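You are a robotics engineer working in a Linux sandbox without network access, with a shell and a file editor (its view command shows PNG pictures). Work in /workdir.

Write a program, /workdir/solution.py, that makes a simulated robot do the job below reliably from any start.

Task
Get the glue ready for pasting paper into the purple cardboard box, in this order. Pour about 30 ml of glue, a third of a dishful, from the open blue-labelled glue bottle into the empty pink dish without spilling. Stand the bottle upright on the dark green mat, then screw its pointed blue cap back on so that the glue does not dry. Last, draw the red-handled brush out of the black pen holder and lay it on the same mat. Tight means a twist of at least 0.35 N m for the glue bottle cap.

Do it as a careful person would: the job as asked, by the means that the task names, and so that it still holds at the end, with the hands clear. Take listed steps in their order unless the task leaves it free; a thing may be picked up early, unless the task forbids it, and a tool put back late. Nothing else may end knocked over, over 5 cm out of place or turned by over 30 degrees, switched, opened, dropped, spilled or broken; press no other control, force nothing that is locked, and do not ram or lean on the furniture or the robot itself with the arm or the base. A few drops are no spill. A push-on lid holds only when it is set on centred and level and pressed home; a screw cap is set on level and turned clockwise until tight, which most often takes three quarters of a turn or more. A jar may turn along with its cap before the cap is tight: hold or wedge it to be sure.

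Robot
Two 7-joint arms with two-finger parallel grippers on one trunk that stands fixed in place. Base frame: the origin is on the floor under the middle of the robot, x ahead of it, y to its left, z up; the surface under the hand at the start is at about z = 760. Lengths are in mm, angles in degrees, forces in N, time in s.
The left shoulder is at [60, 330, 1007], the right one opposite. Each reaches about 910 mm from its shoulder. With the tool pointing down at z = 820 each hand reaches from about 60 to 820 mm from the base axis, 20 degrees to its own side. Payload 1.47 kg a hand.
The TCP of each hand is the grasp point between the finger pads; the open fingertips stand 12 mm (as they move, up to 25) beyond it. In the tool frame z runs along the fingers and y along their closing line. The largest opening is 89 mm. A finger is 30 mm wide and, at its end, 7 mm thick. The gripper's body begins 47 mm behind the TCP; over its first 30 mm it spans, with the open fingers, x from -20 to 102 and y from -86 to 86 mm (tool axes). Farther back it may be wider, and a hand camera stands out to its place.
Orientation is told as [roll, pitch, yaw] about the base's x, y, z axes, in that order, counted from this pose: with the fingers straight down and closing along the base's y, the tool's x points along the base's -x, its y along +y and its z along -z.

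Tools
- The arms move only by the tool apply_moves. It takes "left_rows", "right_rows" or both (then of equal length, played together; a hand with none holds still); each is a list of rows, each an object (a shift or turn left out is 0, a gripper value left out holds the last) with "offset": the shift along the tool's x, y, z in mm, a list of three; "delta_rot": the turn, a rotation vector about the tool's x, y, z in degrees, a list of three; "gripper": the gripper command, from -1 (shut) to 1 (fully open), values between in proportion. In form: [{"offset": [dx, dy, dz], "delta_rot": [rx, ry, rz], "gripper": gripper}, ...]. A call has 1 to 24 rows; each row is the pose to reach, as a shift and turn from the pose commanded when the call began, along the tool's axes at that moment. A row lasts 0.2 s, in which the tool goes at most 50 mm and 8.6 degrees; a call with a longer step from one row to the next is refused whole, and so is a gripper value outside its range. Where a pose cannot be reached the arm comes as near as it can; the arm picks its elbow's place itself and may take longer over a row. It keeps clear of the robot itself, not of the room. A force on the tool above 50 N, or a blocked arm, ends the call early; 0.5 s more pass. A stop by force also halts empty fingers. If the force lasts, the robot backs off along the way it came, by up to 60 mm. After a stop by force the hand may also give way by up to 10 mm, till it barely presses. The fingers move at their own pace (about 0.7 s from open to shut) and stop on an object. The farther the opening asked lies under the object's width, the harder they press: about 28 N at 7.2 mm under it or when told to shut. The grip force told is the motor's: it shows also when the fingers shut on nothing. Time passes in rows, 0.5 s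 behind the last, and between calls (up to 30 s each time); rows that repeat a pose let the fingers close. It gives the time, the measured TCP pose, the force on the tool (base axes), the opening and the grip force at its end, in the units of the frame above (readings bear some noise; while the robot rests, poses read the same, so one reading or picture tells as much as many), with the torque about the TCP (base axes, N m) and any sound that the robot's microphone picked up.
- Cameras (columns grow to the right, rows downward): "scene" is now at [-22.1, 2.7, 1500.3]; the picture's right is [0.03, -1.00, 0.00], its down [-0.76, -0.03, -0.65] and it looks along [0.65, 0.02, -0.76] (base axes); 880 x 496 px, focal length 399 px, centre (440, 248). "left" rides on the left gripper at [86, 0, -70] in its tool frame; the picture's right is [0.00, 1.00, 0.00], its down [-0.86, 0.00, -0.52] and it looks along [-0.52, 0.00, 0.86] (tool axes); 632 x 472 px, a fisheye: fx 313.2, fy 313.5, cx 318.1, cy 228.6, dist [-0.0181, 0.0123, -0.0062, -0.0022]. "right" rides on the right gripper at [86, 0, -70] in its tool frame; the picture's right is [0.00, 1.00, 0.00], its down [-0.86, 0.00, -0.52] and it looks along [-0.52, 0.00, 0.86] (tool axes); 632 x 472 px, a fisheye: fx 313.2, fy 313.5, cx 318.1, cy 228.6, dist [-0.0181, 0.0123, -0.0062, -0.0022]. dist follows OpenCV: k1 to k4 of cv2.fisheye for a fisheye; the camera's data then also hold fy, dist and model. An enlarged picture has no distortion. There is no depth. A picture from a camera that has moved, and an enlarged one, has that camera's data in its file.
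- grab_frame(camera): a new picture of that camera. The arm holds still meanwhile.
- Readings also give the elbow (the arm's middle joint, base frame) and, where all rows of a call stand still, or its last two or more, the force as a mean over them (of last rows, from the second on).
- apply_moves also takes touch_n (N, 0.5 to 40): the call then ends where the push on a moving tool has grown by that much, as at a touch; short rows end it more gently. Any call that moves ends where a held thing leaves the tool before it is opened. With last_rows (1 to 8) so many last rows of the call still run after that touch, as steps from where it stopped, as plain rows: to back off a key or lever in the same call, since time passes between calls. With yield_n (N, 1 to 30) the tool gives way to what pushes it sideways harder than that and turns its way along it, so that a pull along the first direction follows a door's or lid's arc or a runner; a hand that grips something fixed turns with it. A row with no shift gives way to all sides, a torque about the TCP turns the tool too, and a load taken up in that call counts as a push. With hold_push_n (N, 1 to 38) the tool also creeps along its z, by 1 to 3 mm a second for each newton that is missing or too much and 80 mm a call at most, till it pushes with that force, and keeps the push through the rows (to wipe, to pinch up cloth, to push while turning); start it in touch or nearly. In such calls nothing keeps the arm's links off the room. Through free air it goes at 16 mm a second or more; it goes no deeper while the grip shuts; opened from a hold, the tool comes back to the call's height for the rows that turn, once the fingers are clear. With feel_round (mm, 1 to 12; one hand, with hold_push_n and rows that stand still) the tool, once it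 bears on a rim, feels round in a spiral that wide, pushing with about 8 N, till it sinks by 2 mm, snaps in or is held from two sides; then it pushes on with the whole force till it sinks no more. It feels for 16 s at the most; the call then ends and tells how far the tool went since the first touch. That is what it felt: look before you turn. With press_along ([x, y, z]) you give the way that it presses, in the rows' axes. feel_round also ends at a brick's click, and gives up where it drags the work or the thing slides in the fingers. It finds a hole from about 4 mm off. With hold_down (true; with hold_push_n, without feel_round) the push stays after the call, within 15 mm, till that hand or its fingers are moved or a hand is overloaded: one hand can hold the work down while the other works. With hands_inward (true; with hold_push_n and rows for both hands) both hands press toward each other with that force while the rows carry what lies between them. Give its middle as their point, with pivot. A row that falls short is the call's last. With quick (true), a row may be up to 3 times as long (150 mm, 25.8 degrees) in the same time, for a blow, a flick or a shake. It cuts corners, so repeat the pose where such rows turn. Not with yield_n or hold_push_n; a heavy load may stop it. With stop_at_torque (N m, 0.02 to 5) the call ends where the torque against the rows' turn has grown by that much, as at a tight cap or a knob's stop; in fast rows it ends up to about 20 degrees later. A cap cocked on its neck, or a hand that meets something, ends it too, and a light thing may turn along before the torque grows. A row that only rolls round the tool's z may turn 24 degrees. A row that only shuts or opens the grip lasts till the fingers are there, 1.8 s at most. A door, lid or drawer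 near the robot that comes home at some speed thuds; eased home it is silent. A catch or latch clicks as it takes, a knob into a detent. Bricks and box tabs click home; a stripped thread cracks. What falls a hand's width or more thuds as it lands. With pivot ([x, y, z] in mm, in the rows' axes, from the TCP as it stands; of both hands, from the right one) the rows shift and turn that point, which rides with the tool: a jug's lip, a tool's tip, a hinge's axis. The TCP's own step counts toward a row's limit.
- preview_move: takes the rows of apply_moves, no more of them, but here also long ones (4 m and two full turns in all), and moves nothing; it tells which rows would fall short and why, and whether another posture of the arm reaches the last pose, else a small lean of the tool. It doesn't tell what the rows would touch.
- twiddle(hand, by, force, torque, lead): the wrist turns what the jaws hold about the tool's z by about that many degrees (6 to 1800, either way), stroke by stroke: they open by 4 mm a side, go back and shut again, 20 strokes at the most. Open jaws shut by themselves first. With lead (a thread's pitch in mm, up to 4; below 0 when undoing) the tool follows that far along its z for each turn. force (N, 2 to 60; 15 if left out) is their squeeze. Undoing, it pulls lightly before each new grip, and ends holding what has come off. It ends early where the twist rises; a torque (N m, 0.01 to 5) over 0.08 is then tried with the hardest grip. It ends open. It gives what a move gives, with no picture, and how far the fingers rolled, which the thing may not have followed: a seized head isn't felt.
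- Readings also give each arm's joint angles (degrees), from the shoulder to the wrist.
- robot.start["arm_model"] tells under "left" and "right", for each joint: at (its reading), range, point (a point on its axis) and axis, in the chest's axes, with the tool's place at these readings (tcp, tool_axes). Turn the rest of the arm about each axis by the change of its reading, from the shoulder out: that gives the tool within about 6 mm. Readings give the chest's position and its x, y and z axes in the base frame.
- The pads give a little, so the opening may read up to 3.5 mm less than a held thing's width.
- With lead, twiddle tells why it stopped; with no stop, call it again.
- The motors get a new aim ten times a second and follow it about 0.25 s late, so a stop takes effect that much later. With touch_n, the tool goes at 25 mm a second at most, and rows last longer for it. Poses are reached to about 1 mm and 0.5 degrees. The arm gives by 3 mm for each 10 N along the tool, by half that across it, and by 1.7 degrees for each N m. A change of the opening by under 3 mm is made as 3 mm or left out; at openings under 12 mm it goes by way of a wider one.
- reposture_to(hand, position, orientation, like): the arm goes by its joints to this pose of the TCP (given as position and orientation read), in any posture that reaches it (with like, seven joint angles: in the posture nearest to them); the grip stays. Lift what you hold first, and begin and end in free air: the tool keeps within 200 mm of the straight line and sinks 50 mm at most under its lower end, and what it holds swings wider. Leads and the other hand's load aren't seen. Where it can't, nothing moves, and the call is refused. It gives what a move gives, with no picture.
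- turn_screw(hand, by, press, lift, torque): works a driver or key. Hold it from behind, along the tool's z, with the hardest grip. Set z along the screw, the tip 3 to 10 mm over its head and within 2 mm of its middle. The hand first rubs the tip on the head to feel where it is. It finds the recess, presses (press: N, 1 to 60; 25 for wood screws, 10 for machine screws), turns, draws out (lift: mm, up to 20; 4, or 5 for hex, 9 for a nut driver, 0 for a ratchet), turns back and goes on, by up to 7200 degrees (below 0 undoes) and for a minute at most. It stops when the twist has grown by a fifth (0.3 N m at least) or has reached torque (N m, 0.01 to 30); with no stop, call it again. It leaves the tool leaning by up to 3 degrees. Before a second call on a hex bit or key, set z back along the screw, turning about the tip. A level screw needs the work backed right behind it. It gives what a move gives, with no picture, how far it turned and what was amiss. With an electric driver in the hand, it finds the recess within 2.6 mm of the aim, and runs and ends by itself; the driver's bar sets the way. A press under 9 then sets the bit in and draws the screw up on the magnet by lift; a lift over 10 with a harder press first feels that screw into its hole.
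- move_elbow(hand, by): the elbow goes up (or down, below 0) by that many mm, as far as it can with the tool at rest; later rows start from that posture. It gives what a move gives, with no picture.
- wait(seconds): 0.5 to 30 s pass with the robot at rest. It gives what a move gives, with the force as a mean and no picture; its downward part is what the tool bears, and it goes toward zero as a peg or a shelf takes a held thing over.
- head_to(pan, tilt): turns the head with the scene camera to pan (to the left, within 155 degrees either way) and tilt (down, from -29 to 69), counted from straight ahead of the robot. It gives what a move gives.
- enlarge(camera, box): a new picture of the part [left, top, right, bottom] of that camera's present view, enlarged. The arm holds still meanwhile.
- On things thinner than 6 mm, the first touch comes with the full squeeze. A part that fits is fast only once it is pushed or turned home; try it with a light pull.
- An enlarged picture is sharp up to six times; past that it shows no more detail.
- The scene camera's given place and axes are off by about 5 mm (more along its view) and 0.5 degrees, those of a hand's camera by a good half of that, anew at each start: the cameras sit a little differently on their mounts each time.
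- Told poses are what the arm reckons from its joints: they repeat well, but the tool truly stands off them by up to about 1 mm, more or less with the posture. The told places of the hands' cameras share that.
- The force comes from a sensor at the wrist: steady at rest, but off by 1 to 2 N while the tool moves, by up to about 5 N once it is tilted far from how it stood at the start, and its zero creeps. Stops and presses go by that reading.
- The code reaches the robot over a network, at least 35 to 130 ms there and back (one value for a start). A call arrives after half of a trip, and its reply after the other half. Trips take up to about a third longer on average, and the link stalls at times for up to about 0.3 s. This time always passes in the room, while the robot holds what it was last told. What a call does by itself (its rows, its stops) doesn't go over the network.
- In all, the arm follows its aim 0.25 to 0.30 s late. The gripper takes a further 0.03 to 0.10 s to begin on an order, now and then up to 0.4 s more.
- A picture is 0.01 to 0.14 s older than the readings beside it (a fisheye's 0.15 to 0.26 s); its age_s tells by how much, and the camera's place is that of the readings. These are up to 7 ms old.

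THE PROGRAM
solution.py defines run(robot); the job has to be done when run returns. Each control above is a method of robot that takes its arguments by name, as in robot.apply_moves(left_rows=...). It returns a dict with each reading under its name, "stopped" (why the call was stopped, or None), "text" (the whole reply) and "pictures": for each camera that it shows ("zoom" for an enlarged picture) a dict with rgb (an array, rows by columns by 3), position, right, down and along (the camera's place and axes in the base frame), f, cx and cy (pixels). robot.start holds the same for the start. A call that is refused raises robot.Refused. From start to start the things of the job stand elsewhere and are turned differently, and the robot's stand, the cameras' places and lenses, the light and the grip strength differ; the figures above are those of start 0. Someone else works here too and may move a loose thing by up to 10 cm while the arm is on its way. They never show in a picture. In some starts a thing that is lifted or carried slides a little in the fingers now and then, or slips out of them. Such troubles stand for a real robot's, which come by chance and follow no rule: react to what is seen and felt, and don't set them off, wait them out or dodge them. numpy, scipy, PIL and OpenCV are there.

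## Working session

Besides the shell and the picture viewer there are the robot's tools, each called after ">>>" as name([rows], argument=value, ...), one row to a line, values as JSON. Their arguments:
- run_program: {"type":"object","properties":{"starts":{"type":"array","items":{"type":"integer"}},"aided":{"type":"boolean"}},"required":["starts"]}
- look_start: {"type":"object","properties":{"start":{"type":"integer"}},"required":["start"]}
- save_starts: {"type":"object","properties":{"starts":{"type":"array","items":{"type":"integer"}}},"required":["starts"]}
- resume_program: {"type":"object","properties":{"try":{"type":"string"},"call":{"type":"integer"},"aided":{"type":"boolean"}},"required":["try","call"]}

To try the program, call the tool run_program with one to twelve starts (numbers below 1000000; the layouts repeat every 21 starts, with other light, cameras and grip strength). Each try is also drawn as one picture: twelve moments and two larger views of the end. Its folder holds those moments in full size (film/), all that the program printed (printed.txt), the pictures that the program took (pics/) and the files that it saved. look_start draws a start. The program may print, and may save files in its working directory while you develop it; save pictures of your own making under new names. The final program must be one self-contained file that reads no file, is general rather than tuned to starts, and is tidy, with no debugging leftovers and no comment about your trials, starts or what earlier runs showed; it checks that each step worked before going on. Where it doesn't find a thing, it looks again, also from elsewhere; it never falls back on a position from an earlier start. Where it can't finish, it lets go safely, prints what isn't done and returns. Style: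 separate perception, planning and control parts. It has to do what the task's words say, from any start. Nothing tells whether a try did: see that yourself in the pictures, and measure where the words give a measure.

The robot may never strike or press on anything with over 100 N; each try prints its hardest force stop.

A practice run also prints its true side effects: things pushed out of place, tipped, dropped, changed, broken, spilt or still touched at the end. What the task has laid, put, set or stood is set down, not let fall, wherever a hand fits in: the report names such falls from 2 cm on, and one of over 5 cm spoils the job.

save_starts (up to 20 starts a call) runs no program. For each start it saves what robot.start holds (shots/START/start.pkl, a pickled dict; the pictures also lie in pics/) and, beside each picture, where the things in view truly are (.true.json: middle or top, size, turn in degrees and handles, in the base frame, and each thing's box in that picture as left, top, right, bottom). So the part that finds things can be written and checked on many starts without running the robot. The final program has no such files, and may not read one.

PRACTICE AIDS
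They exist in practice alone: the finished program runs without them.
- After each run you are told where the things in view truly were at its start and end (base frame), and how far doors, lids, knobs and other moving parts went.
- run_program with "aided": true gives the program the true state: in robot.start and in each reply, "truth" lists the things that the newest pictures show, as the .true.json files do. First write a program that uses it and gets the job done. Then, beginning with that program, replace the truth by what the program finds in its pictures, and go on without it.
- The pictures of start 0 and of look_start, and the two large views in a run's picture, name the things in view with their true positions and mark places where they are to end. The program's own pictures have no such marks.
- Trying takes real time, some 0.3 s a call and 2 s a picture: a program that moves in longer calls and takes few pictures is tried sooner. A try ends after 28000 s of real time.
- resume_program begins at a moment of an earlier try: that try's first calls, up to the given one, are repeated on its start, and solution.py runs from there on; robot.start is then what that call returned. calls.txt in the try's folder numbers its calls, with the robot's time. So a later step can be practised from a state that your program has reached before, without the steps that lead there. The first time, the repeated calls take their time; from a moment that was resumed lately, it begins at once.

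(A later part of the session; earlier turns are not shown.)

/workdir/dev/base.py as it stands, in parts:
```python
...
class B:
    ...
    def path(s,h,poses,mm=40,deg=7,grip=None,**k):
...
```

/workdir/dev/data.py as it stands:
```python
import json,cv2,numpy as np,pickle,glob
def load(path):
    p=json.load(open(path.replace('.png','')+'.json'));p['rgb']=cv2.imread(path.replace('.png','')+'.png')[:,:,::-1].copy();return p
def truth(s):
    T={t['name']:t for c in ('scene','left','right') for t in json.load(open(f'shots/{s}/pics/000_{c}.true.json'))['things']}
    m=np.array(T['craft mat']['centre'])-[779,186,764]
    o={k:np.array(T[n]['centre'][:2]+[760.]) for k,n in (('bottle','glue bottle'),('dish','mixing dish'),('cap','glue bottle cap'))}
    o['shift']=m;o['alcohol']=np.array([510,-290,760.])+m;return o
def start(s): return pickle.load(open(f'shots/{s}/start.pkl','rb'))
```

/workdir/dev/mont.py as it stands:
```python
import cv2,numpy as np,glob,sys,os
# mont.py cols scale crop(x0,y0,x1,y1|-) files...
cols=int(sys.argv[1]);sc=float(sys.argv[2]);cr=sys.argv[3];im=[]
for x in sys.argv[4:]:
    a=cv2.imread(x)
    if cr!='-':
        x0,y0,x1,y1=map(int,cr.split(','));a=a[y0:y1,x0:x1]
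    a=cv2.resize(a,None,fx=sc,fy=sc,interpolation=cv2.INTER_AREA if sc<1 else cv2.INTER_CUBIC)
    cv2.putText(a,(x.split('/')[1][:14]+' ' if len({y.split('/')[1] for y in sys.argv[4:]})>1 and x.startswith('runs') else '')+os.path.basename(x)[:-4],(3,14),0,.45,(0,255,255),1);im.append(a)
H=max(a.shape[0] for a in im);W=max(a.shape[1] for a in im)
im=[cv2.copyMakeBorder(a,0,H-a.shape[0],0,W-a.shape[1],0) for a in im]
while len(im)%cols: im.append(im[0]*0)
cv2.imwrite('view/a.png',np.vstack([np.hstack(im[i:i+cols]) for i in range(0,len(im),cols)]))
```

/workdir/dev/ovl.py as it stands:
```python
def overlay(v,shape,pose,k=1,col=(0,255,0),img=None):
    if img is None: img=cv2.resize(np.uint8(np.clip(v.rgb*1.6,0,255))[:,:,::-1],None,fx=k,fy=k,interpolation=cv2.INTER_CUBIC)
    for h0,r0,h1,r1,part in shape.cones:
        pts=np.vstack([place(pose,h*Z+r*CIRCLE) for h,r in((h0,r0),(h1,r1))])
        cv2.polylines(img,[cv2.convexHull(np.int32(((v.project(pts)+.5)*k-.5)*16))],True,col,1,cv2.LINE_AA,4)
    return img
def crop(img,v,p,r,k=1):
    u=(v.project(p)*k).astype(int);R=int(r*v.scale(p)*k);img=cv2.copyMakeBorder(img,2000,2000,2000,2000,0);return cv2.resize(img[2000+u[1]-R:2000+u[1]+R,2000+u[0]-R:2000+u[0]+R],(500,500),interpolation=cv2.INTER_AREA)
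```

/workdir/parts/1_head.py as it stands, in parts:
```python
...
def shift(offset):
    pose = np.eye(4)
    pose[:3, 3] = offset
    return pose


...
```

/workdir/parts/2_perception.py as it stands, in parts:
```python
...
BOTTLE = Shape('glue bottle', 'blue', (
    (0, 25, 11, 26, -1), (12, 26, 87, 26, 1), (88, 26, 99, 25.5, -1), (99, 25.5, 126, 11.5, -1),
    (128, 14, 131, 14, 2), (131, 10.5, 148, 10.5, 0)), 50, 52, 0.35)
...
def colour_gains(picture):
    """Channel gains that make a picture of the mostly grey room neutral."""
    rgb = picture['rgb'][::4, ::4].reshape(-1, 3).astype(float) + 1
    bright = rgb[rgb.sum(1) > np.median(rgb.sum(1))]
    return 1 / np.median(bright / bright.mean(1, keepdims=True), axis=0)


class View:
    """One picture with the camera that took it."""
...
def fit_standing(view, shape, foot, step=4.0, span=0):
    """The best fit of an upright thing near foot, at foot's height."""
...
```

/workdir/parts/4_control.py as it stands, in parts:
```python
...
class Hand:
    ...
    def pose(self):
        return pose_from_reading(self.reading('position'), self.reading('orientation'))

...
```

>>> run_program(starts=[0], aided=true)

```text
start 0: the program ran to its end; ended at 469 s after 310 calls; force stops 0; side effects: none; picture: runs/014_start0/film.png
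truly, at the start (base frame, mm): glue bottle middle [530.0, 39.0, 834.0], turned -81.0 degrees; mixing dish middle [304.0, 167.0, 777.0], turned -107.0 degrees; craft mat middle [779.0, 186.0, 764.0], turned -90.0 degrees; glue brush middle [816.0, -207.0, 851.0], turned 0.0 degrees; alcohol bottle cap middle [510.0, -290.0, 863.0], turned -100.0 degrees; glue bottle cap middle [380.0, -130.0, 781.0], turned -90.0 degrees; bow middle [489.0, -112.0, 765.0], turned -95.0 degrees; alcohol bottle middle [510.0, -290.0, 814.0], turned -100.0 degrees; stirring stick middle [490.0, 260.0, 761.0], turned -93.0 degrees; lime paint cap middle [604.0, -177.0, 806.0], turned 140.0 degrees; white paint cap middle [632.0, -179.0, 824.0], turned 130.0 degrees; pen middle [559.0, -214.0, 763.0], turned 164.0 degrees; burnisher middle [555.0, 253.0, 764.0], turned -86.0 degrees; paint bottle middle [604.0, -177.0, 784.0], turned 140.0 degrees; paint bottle middle [632.0, -179.0, 793.0], turned 130.0 degrees; foam strip middle [614.0, 237.0, 761.0], turned 84.0 degrees
truly, at the end (base frame, mm): glue bottle middle [671.0, 115.0, 839.0], turned -55.0 degrees; mixing dish middle [304.0, 167.0, 777.0], turned -107.0 degrees; craft mat middle [779.0, 186.0, 764.0], turned -90.0 degrees; glue brush middle [745.0, 73.0, 771.0], turned -53.0 degrees; cardboard scrap middle [270.0, -450.0, 762.0], turned -65.0 degrees; alcohol bottle cap middle [510.0, -290.0, 863.0], turned -100.0 degrees; alcohol bottle middle [510.0, -290.0, 814.0], turned -100.0 degrees; lid panel middle [544.0, 550.0, 762.0], turned -90.0 degrees; glue gun cord middle [539.0, -612.0, 765.0]
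truly, parts that move: glue gun trigger turns from 0 (shut) to 24 (open) degrees: -0 at the start, -0 to -0 on the way, -0 at the end
n glue bottle 50.8 [663.5 120.3 825.4] F [-1.1 -1.6 -0.9]  
[159] find_neck [671.9 120.1 765. ] true ([672.0, 120.0, 839.0], 0) 
[162] fit_held cap [-4.2 -0.5 32.8] lean 15.9 score 0.78 
[166] find_neck [671.7 119.6 765. ] true ([672.0, 121.0, 839.0], 0) 
[169] fit_held cap [-4.3  0.1 32. ] lean 16.4 score 0.80 
[172] feel_down True [667.7 118.2 943.3] F [0.1 0.1 0.8] 
[173] STOP stopped in row 3 (left hand): it sank and bears again, or is held from two sides; the commanded pose is now the measured one
[173] TEXT the left tool went since the first touch: [0.8, -0.1, -10.4]
[179] shut_on cap 27.1 [668.9 117.6 932.1] F [0.2 0.1 0.3] ([672.0, 120.0, 923.0], 0) 
[185] shut_on cap 27.7 [668.8 117.9 931.3] F [-0.3  0.2  0.1] ([673.0, 120.0, 922.0], 0) 
[191] shut_on cap 27.1 [669.4 117.9 930.7] F [ 0.2 -0.3  0.6] ([673.0, 120.0, 921.0], 0) 
[197] shut_on cap 27.1 [669.5 118.  930.3] F [ 0.2 -0.1  0.5] ([673.0, 120.0, 921.0], 0) 
[203] shut_on cap 27.1 [670.2 118.  930.5] F [-0.2  0.2  0.4] ([673.0, 120.0, 921.0], 0) 
[209] shut_on cap 27.1 [670.4 117.5 930.5] F [0.  0.  0.2] ([673.0, 119.0, 921.0], 0) 
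[215] shut_on cap 27.1 [670.9 117.4 930.4] F [0.1 0.2 0.4] ([673.0, 119.0, 921.0], 0) 
[221] shut_on cap 27.7 [670.6 117.7 930.6] F [ 0.1 -0.1  0.2] ([672.0, 119.0, 921.0], 0) 
[227] shut_on cap 27.7 [671.  117.6 930.6] F [ 0.1 -0.1  0.2] ([672.0, 118.0, 921.0], 0) 
[233] shut_on cap 27.7 [671.5 117.7 931.2] F [-0.1  0.4  0.2] ([671.0, 118.0, 921.0], 1) 
[239] shut_on cap 27.7 [671.2 118.1 931.1] F [ 0.  -0.1  0.2] ([670.0, 118.0, 921.0], 1) 
[245] shut_on cap 27.7 [672.3 118.  930.9] F [-0.1  0.6  0. ] ([670.0, 117.0, 921.0], 1) 
[251] shut_on cap 27.7 [672.1 117.8 931.3] F [-0.2  0.5  0.2] ([670.0, 117.0, 921.0], 1) 
[255] tighten [-0.53, -0.57, 0.02, 0.01] ([669.0, 117.0, 921.0], 1) (211s)
[265] find scene glue bottle [676.5 109.6 765. ] true ([671.0, 115.0, 839.0], 0) 
[266] find scene dish [306.2 160.4 760. ] true ([304.0, 167.0, 777.0], 0) 
[269] spot_brush [ 819.5 -263.2  937. ] [  6.3  48.3 -87.3] 120 
[269] best_of handle the brush: right merit 0.36 ((30, 180), 35) [ 28.  19. -13.  94. -42.  38. -78.] 
[277] rod_from_strokes [ 812.3 -257.   936.3] [  0.   51.9 -85.5] 133 true ([816.0, -207.0, 851.0], 30) 
[283] rod_from_strokes [ 814.5 -258.7  935.5] [ -1.5  52.8 -84.9] 113 true ([816.0, -207.0, 851.0], 30) 
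[287] shut_on brush 9.9 [ 805.8 -235.8  909.2] F [-1.2 -0.9 -1.3]  
[302] feel_down True [697.2  26.3 794.2] F [-0.2  0.1 -0.6] 
All steps are done.
```

View /workdir/runs/014_start0/film.png

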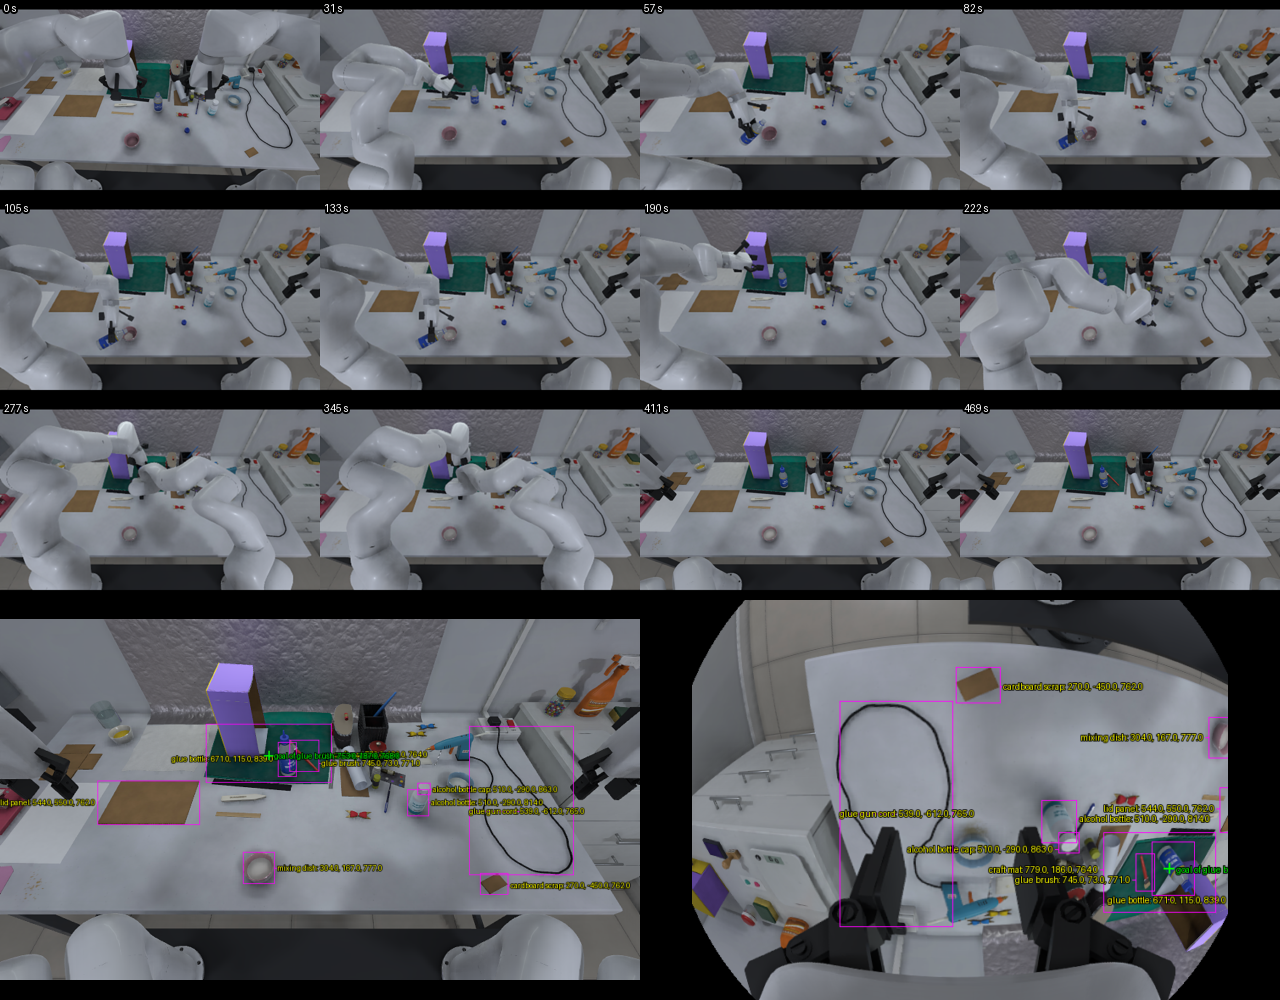

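```bash
cd /workdir; head -52 runs/014_start0/printed.txt | cut -c1-220; python3 -c "
import pickle
L=pickle.load(open('runs/014_start0/log.pkl','rb'))
for i,(n,k,r) in enumerate(L[172:256],173):
    if n in('wait',) or 'stop_at_torque' in k: print(i,n[:5],r['left_orientation'][2],r['left_wrist_torque'][2],r['right_wrist_torque'][2],r['left_opening'],(r['stopped'] or '')[:18],[(t['yaw']) for t in r['truth'] if 'glue bottle' in t['name']],end=' | ' if 'stop_at_torque' in k or r['left_opening']<30 else '\n')
"
```

```text
[6] find scene glue bottle [534.1  33.2 760. ] true ([530.0, 39.0, 834.0], 0) 
[7] find scene dish [306.1 160.5 760. ] true ([304.0, 167.0, 777.0], 0) 
[8] find scene cap [ 383.2 -136.3  760. ] true ([380.0, -130.0, 781.0], 0) 
[8] best_of handle the bottle: left merit 0.41 (-105, (-60, -1), -60) [  14.   25.  -23.   96.   66.   99. -128.] 
[13] find left glue bottle [531.7  39.8 760. ] true ([530.0, 39.0, 834.0], 0) 
[16] find left glue bottle [532.5  43.  760. ] true ([530.0, 39.0, 834.0], 0) 
[19] shut_on glue bottle 51.5 [533.4  46.2 833.5] F [-0.8  0.8  2.7]  
[21] fit_held neck ring [-70.2  -1.7  26.7] lean 71.7 score 0.72 
[25] fit_held neck ring [-70.9  -2.   26.2] lean 72.2 score 0.71 
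[25] take_bottle weight 1.80 (35s)
[27] fit_held neck ring [-70.3  -1.9  26.4] lean 72.0 score 0.72 
[27] best_of pour: left merit 0.52 ((-60, -1), -60) [  20.   30.  -13.  107.   73.   81. -136.] 
[31] find left dish [302.7 168.9 760. ] true ([304.0, 167.0, 777.0], 0) 
[33] fit_held neck ring [-71.1  -1.3  26.3] lean 72.2 score 0.71 
[35] find left dish [302.6 168.9 760. ] true ([304.0, 167.0, 777.0], 0) 
[36] glue_share 0.0 
[36] next_tilt poured 0.0 -> 81.9 
[44] fit_held neck ring [-70.9  -1.4  26.2] lean 72.2 score 0.71 
[46] find left dish [302.3 169.5 760. ] true ([304.0, 167.0, 777.0], 0) 
[47] glue_share 0.05894070933441012 
[47] next_tilt poured 2.4 -> 83.9 
[55] fit_held neck ring [-71.3  -1.3  26.4] lean 72.2 score 0.70 
[57] find left dish [302.  169.7 760. ] true ([304.0, 167.0, 777.0], 0) 
[58] glue_share 0.23765269977238138 
[58] next_tilt poured 11.4 -> 85.9 
[66] fit_held neck ring [-70.5  -0.9  26.5] lean 72.0 score 0.70 
[68] find left dish [303.2 169.8 760. ] true ([304.0, 167.0, 777.0], 0) 
[69] glue_share 0.46262910798122064 
[69] next_tilt poured 22.6 -> 87.9 
[77] fit_held neck ring [-70.8  -1.1  26.5] lean 72.0 score 0.71 
[79] find left dish [303.5 169.5 760. ] true ([304.0, 167.0, 777.0], 0) 
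[80] glue_share 0.549059392636388 
[80] next_tilt poured 27.0 -> 89.9 
[88] fit_held neck ring [-71.1  -1.2  26.3] lean 72.2 score 0.70 
[90] find left dish [303.3 170.  760. ] true ([304.0, 167.0, 777.0], 0) 
[91] glue_share 0.5787118534743405 
[94] fit_held neck ring [-68.4  -1.4  29.2] lean 69.5 score 0.66 
[94] best_of the mat: left merit 0.85 (-60,) [  12.   -5.  -23.  153.   51.   83. -151.] 
[97] find_mat_edge -0.07781164805186219 mat [620.2 -37. ] 
[100] fit_held neck ring [-69.9  -1.   28.7] lean 70.2 score 0.82 
[102] feel_down True [669.6 125.8 838.8] F [0.1 0.3 0.6] 
[109] find scene glue bottle [676.3 115.7 765. ] true ([672.0, 122.0, 839.0], 0) 
[113] find scene glue bottle [676.2 115.7 765. ] true ([672.0, 122.0, 839.0], 0) 
[114] find scene cap [ 383.2 -136.3  760. ] true ([380.0, -130.0, 781.0], 0) 
[115] find scene dish [305.9 160.4 760. ] true ([304.0, 167.0, 777.0], 0) 
[115] best_of handle the cap: left merit 0.59 (-45, np.int64(1)) [ 64.   7.  -8. 110.  -3.  49.  13.] 
[120] find left cap [ 378.8 -127.3  760. ] true ([380.0, -130.0, 781.0], 0) 
[124] find left cap [ 379.6 -129.3  760. ] true ([380.0, -130.0, 781.0], 0) 
[128] find left cap [ 381.3 -129.2  760. ] true ([380.0, -130.0, 781.0], 0) 
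[128] calibration (array([ 380.5, -130.4,  774. ]), array([ 0.9, -0.9,  0.1])) from (array([ 379.6, -129.3,  774. ]), array([ 381.3, -129.2,  774. ])) 
[132] find left cap [ 380.6 -130.4  760. ] true ([380.0, -130.0, 781.0], 0) 
[136] shut_on cap 27.1 [ 377.1 -127.   790.2] F [0.2 0.3 0.2] ([380.0, -130.0, 781.0], 0) 
174 apply 150.3 0.0 0.2 27.1  [-41.0, -75.0] | 175 wait 150.4 -0.01 0.19 27.1  [-41.0, -75.0] | 177 wait 150.4 0.0 0.19 38.3  [-41.0, -75.0]
180 apply 150.6 0.01 0.19 27.1  [-41.0, -134.0] | 181 wait 150.6 0.01 0.18 27.1  [-41.0, -134.0] | 183 wait 150.6 0.0 0.16 38.3  [-41.0, -134.0]
186 apply 150.2 0.02 0.15 27.7  [-41.0, 165.0] | 187 wait 150.3 -0.01 0.2 27.7  [-41.0, 165.0] | 189 wait 150.3 0.0 0.17 37.6  [-41.0, 166.0]
192 apply 150.8 0.02 0.14 27.1  [-41.0, 105.0] | 193 wait 150.8 0.01 0.15 27.1  [-41.0, 105.0] | 195 wait 150.8 0.01 0.14 38.3  [-41.0, 105.0]
198 apply -177.1 -0.08 0.25 27.1 stopped in row 8 ( [-44.0, 80.0] | 199 wait -177.0 -0.13 0.29 27.1  [-44.0, 80.0] | 201 wait -176.5 0.01 0.13 38.3  [-45.0, 80.0]
204 apply -153.6 -0.37 0.52 27.1 stopped in row 3 ( [-45.0, 78.0] | 205 wait -153.6 -0.39 0.55 27.1  [-45.0, 78.0] | 207 wait -153.1 0.01 0.14 38.3  [-46.0, 77.0]
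210 apply -154.8 -0.29 0.46 27.1 stopped in row 3 ( [-46.0, 77.0] | 211 wait -154.8 -0.32 0.49 27.1  [-46.0, 77.0] | 213 wait -154.3 0.02 0.15 38.3  [-47.0, 76.0]
216 apply -157.4 -0.06 0.26 27.1 stopped in row 3 ( [-48.0, 75.0] | 217 wait -157.4 -0.09 0.32 27.1  [-48.0, 75.0] | 219 wait -157.4 0.01 0.23 38.3  [-48.0, 74.0]
222 apply -156.1 -0.22 0.39 27.1 stopped in row 3 ( [-48.0, 74.0] | 223 wait -156.1 -0.25 0.42 27.1  [-48.0, 74.0] | 225 wait -155.6 0.02 0.18 38.3  [-49.0, 73.0]
228 apply -157.5 -0.13 0.33 27.1 stopped in row 3 ( [-50.0, 73.0] | 229 wait -157.4 -0.16 0.34 27.1  [-50.0, 73.0] | 231 wait -157.4 0.02 0.19 38.3  [-50.0, 72.0]
234 apply -158.2 -0.08 0.25 27.1 stopped in row 3 ( [-51.0, 72.0] | 235 wait -158.2 -0.11 0.29 27.1  [-51.0, 72.0] | 237 wait -157.7 0.01 0.14 38.3  [-51.0, 71.0]
240 apply -160.0 0.02 0.11 27.1 stopped in row 4 ( [-52.0, 70.0] | 241 wait -160.0 0.0 0.14 27.1  [-52.0, 70.0] | 243 wait -160.0 0.01 0.14 38.3  [-52.0, 70.0]
246 apply -160.7 -0.21 0.43 27.1 stopped in row 5 ( [-53.0, 70.0] | 247 wait -160.7 -0.24 0.42 27.1  [-53.0, 70.0] | 249 wait -160.2 0.0 0.13 38.3  [-53.0, 69.0]
252 apply -153.3 -0.53 0.66 27.7 stopped in row 3 ( [-53.0, 70.0] | 253 wait -153.3 -0.57 0.71 27.7  [-53.0, 70.0] | 255 wait -152.3 0.01 0.16 37.6  [-54.0, 69.0]
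```

```bash
cd /workdir; ls runs/014_start0/pics/*.png | xargs -n1 basename | tr '\n' ' '; cd runs/014_start0/pics; cd /workdir; python3 dev/mont.py 3 0.8 - runs/014_start0/pics/{035_left,036_zoom,047_zoom,058_zoom,069_zoom,080_zoom,091_zoom,094_left,097_left}.png
```

```text
000_left.png 000_right.png 000_scene.png 006_scene.png 007_zoom.png 008_zoom.png 009_zoom.png 014_left.png 015_zoom.png 019_left.png 025_left.png 030_left.png 032_left.png 037_left.png 039_left.png 042_left.png 043_zoom.png 054_left.png 056_left.png 057_zoom.png 069_left.png 071_left.png 072_zoom.png 084_left.png 086_left.png 087_zoom.png 097_left.png 099_left.png 100_zoom.png 110_left.png 112_left.png 113_zoom.png 116_left.png 120_left.png 123_left.png 132_scene.png 133_zoom.png 136_scene.png 137_zoom.png 138_zoom.png 139_zoom.png 144_left.png 145_zoom.png 148_left.png 149_zoom.png 152_left.png 153_zoom.png 156_left.png 157_zoom.png 164_left.png 165_zoom.png 168_left.png 169_zoom.png 173_left.png 174_zoom.png 179_left.png 180_zoom.png 186_left.png 187_zoom.png 189_left.png 190_zoom.png 193_left.png 194_zoom.png 196_left.png 197_zoom.png 301_scene.png 302_zoom.png 303_zoom.png 305_scene.png 306_zoom.png 311_right.png 314_right.png 317_right.png 320_right.png 323_right.png 327_right.png 330_right.png 334_right.png 336_scene.png 339_right.png 342_right.png [ WARN:0@0.026] global loadsave.cpp:275 findDecoder imread_('runs/014_start0/pics/035_left.png'): can't open/read file: check file path/integrity
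Traceback (most recent call last):
  File "/workdir/dev/mont.py", line 8, in <module>
    a=cv2.resize(a,None,fx=sc,fy=sc,interpolation=cv2.INTER_AREA if sc<1 else cv2.INTER_CUBIC)
cv2.error: OpenCV(4.12.0) /io/opencv/modules/imgproc/src/resize.cpp:4208: error: (-215:Assertion failed) !ssize.empty() in function 'resize'
```

View /workdir/view/a.png

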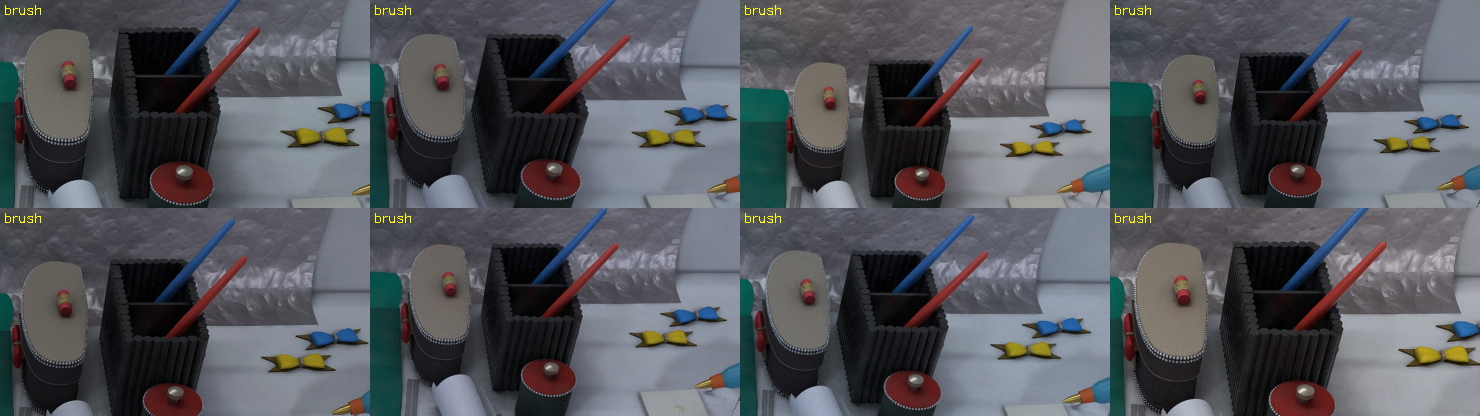

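```bash
cd /workdir; python3 dev/mont.py 4 0.6 - runs/014_start0/pics/{042_left,057_zoom,072_zoom,087_zoom,100_zoom,113_zoom,116_left,120_left,014_left,019_left,025_left,123_left}.png; sed -n 20,60p runs/014_start0/calls.txt | cut -c1-150
```

```text
20 39.5 s wait
21 39.6 s grab_frame
22 41.1 s apply_moves
23 43.7 s wait
24 44.8 s wait
25 44.9 s grab_frame
26 46.2 s wait
27 46.2 s grab_frame
28 51.4 s apply_moves
29 53.0 s apply_moves
30 54.1 s wait
31 54.1 s grab_frame
32 55.3 s wait
33 55.4 s grab_frame
34 56.8 s wait
35 56.9 s grab_frame
36 57.0 s enlarge
37 59.7 s apply_moves
38 65.3 s wait
39 67.5 s apply_moves
40 71.1 s wait
41 72.1 s apply_moves
42 76.7 s wait
43 77.8 s wait
44 77.8 s grab_frame
45 79.2 s wait
46 79.4 s grab_frame
47 79.6 s enlarge
48 82.3 s apply_moves
49 87.8 s wait
50 90.1 s apply_moves
51 93.6 s wait
52 94.7 s apply_moves
53 99.2 s wait
54 100.3 s wait
55 100.4 s grab_frame
56 101.7 s wait
57 101.8 s grab_frame
58 102.0 s enlarge
59 104.7 s apply_moves
60 110.2 s wait
```

View /workdir/view/a.png

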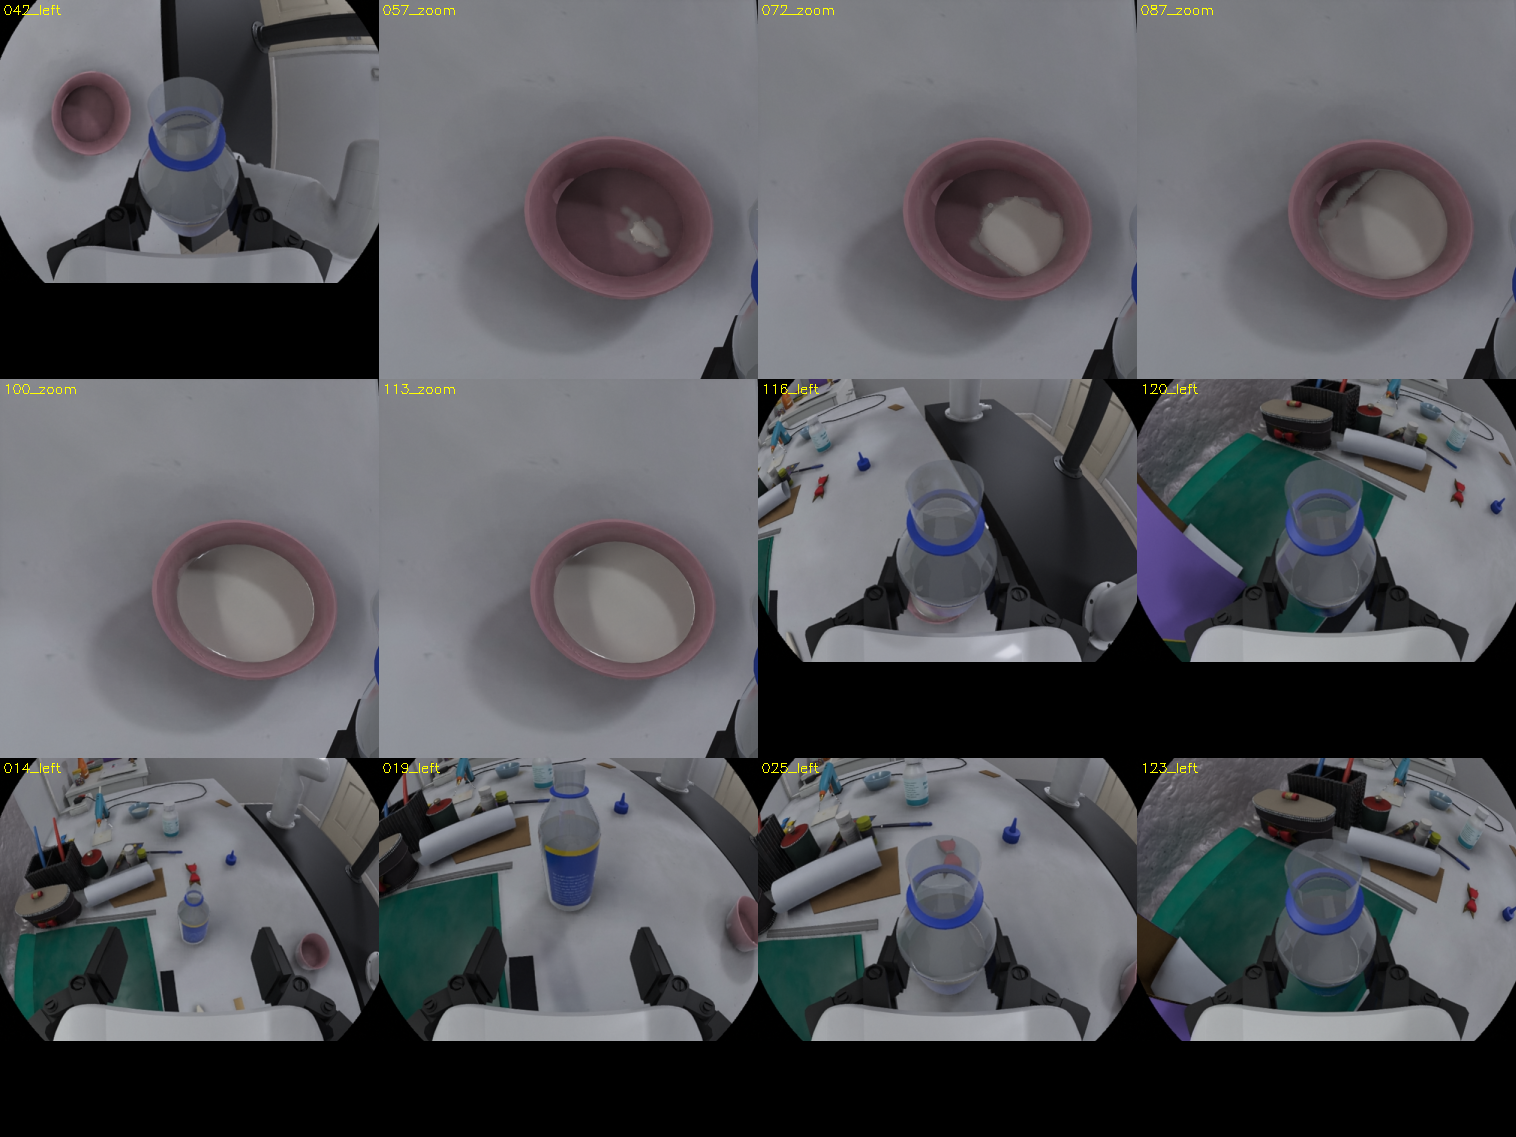

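```bash
cd /workdir; python3 dev/mont.py 4 0.6 - runs/014_start0/pics/{311_right,314_right,317_right,323_right,327_right,330_right,334_right,339_right,342_right,193_left,194_zoom,197_zoom}.png
```

```text
(no output)
```

View /workdir/view/a.png

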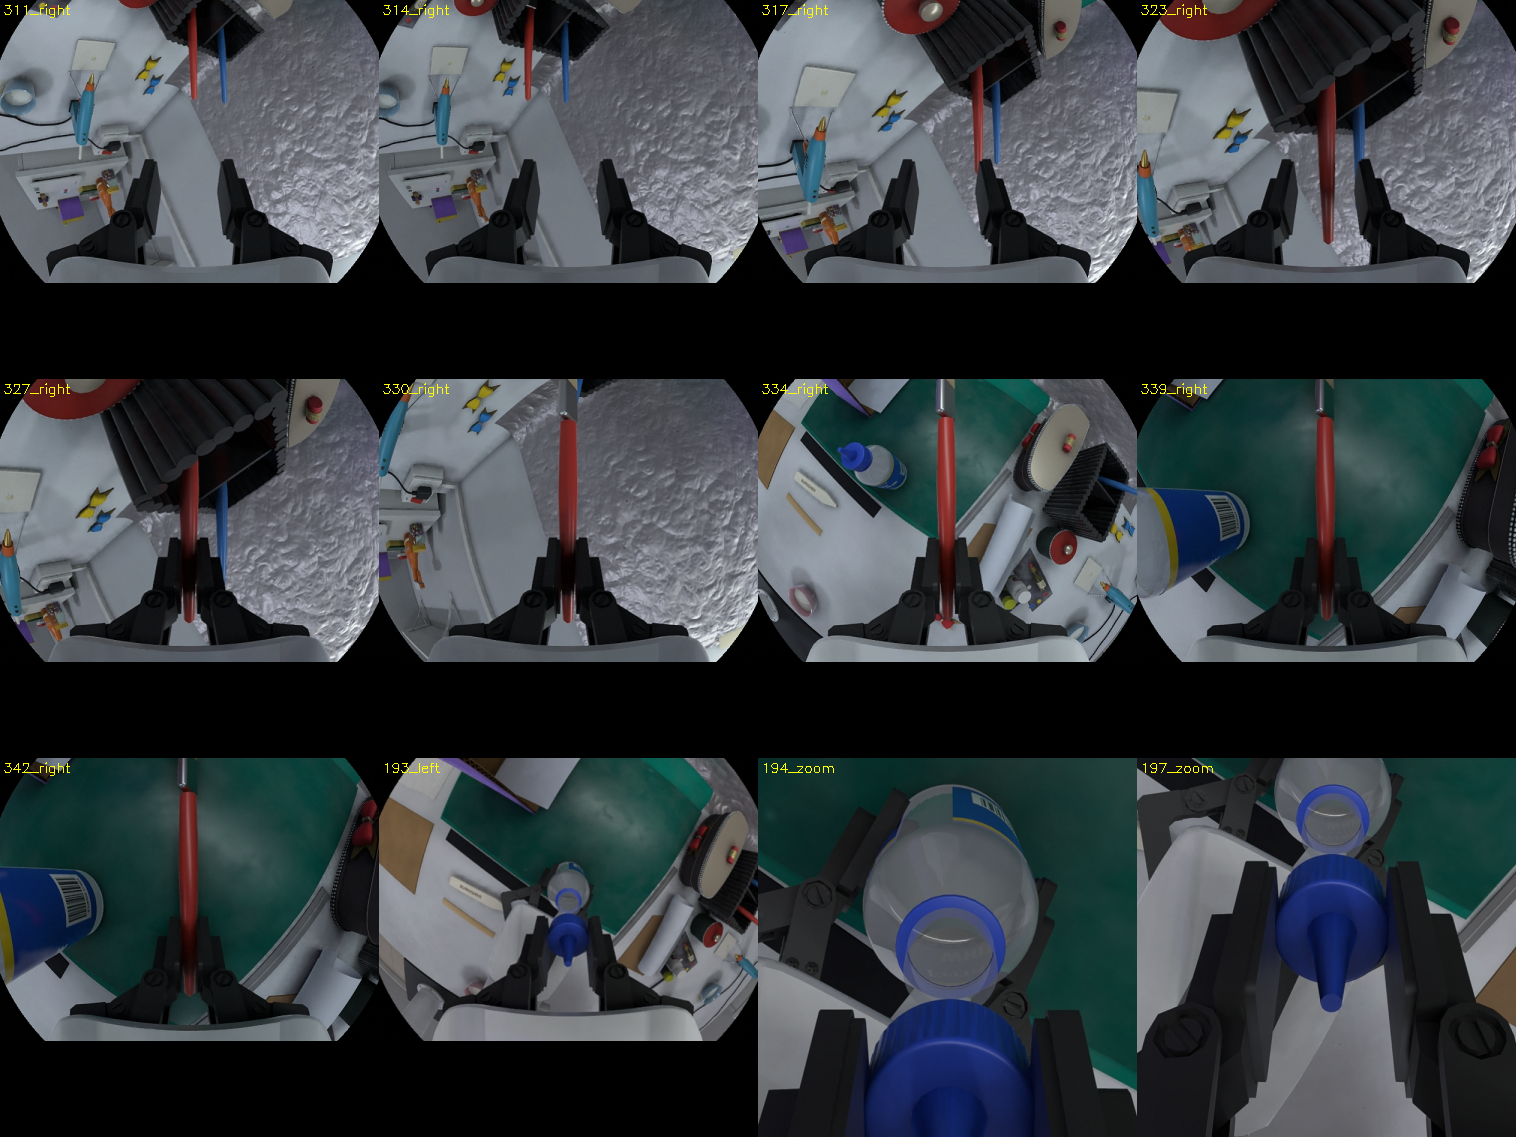

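```bash
cd /workdir; cat > dev/t17.py <<'E'
import sys,time;sys.path.insert(0,'dev')
from data import *
exec(''.join(open(f).read() for f in sorted(glob.glob('parts/[123]*.py'))));exec(open('dev/ovl.py').read())
np.set_printoptions(precision=1,suppress=True,linewidth=200)
g={h:colour_gains(load(f'shots/0/pics/000_{h}')) for h in('left','right')}
ims=[];off=np.array([.9,-.9,.1]);v0=None
for f in('014_left','015_zoom','019_left'):
    v=View(load(f'runs/014_start0/pics/{f}'),g['left'],off if 'left' in f else np.zeros(3))
    if 'zoom' in f: v.origin=v0.origin
    v0=v;foot=np.array([530,39,760.]);s=fit_standing(v,BOTTLE,foot);print(f,s.pose[:3,3],s.score);k=4 if 'left' in f else 2
    ims.append(cv2.resize(crop(overlay(v,BOTTLE,shift(foot),k),v,foot+70*Z,85,k),(700,700)))
cv2.imwrite('view/a.png',np.hstack(ims[1:]))
E
sed -i 's/(500,500),interpolation/(N,N),interpolation/; s/def crop(img,v,p,r,k=1):/def crop(img,v,p,r,k=1,N=500):/' dev/ovl.py; sed -i 's/85,k),(700,700))/85,k,750),(750,750))/' dev/t17.py; python3 dev/t17.py
```

```text
014_left [530.5  38.8 760. ] 0.6307188272476196
015_zoom [530.5  39.  760. ] 0.6898415982723236
019_left [531.4  41.8 760. ] 0.672007922665216
```

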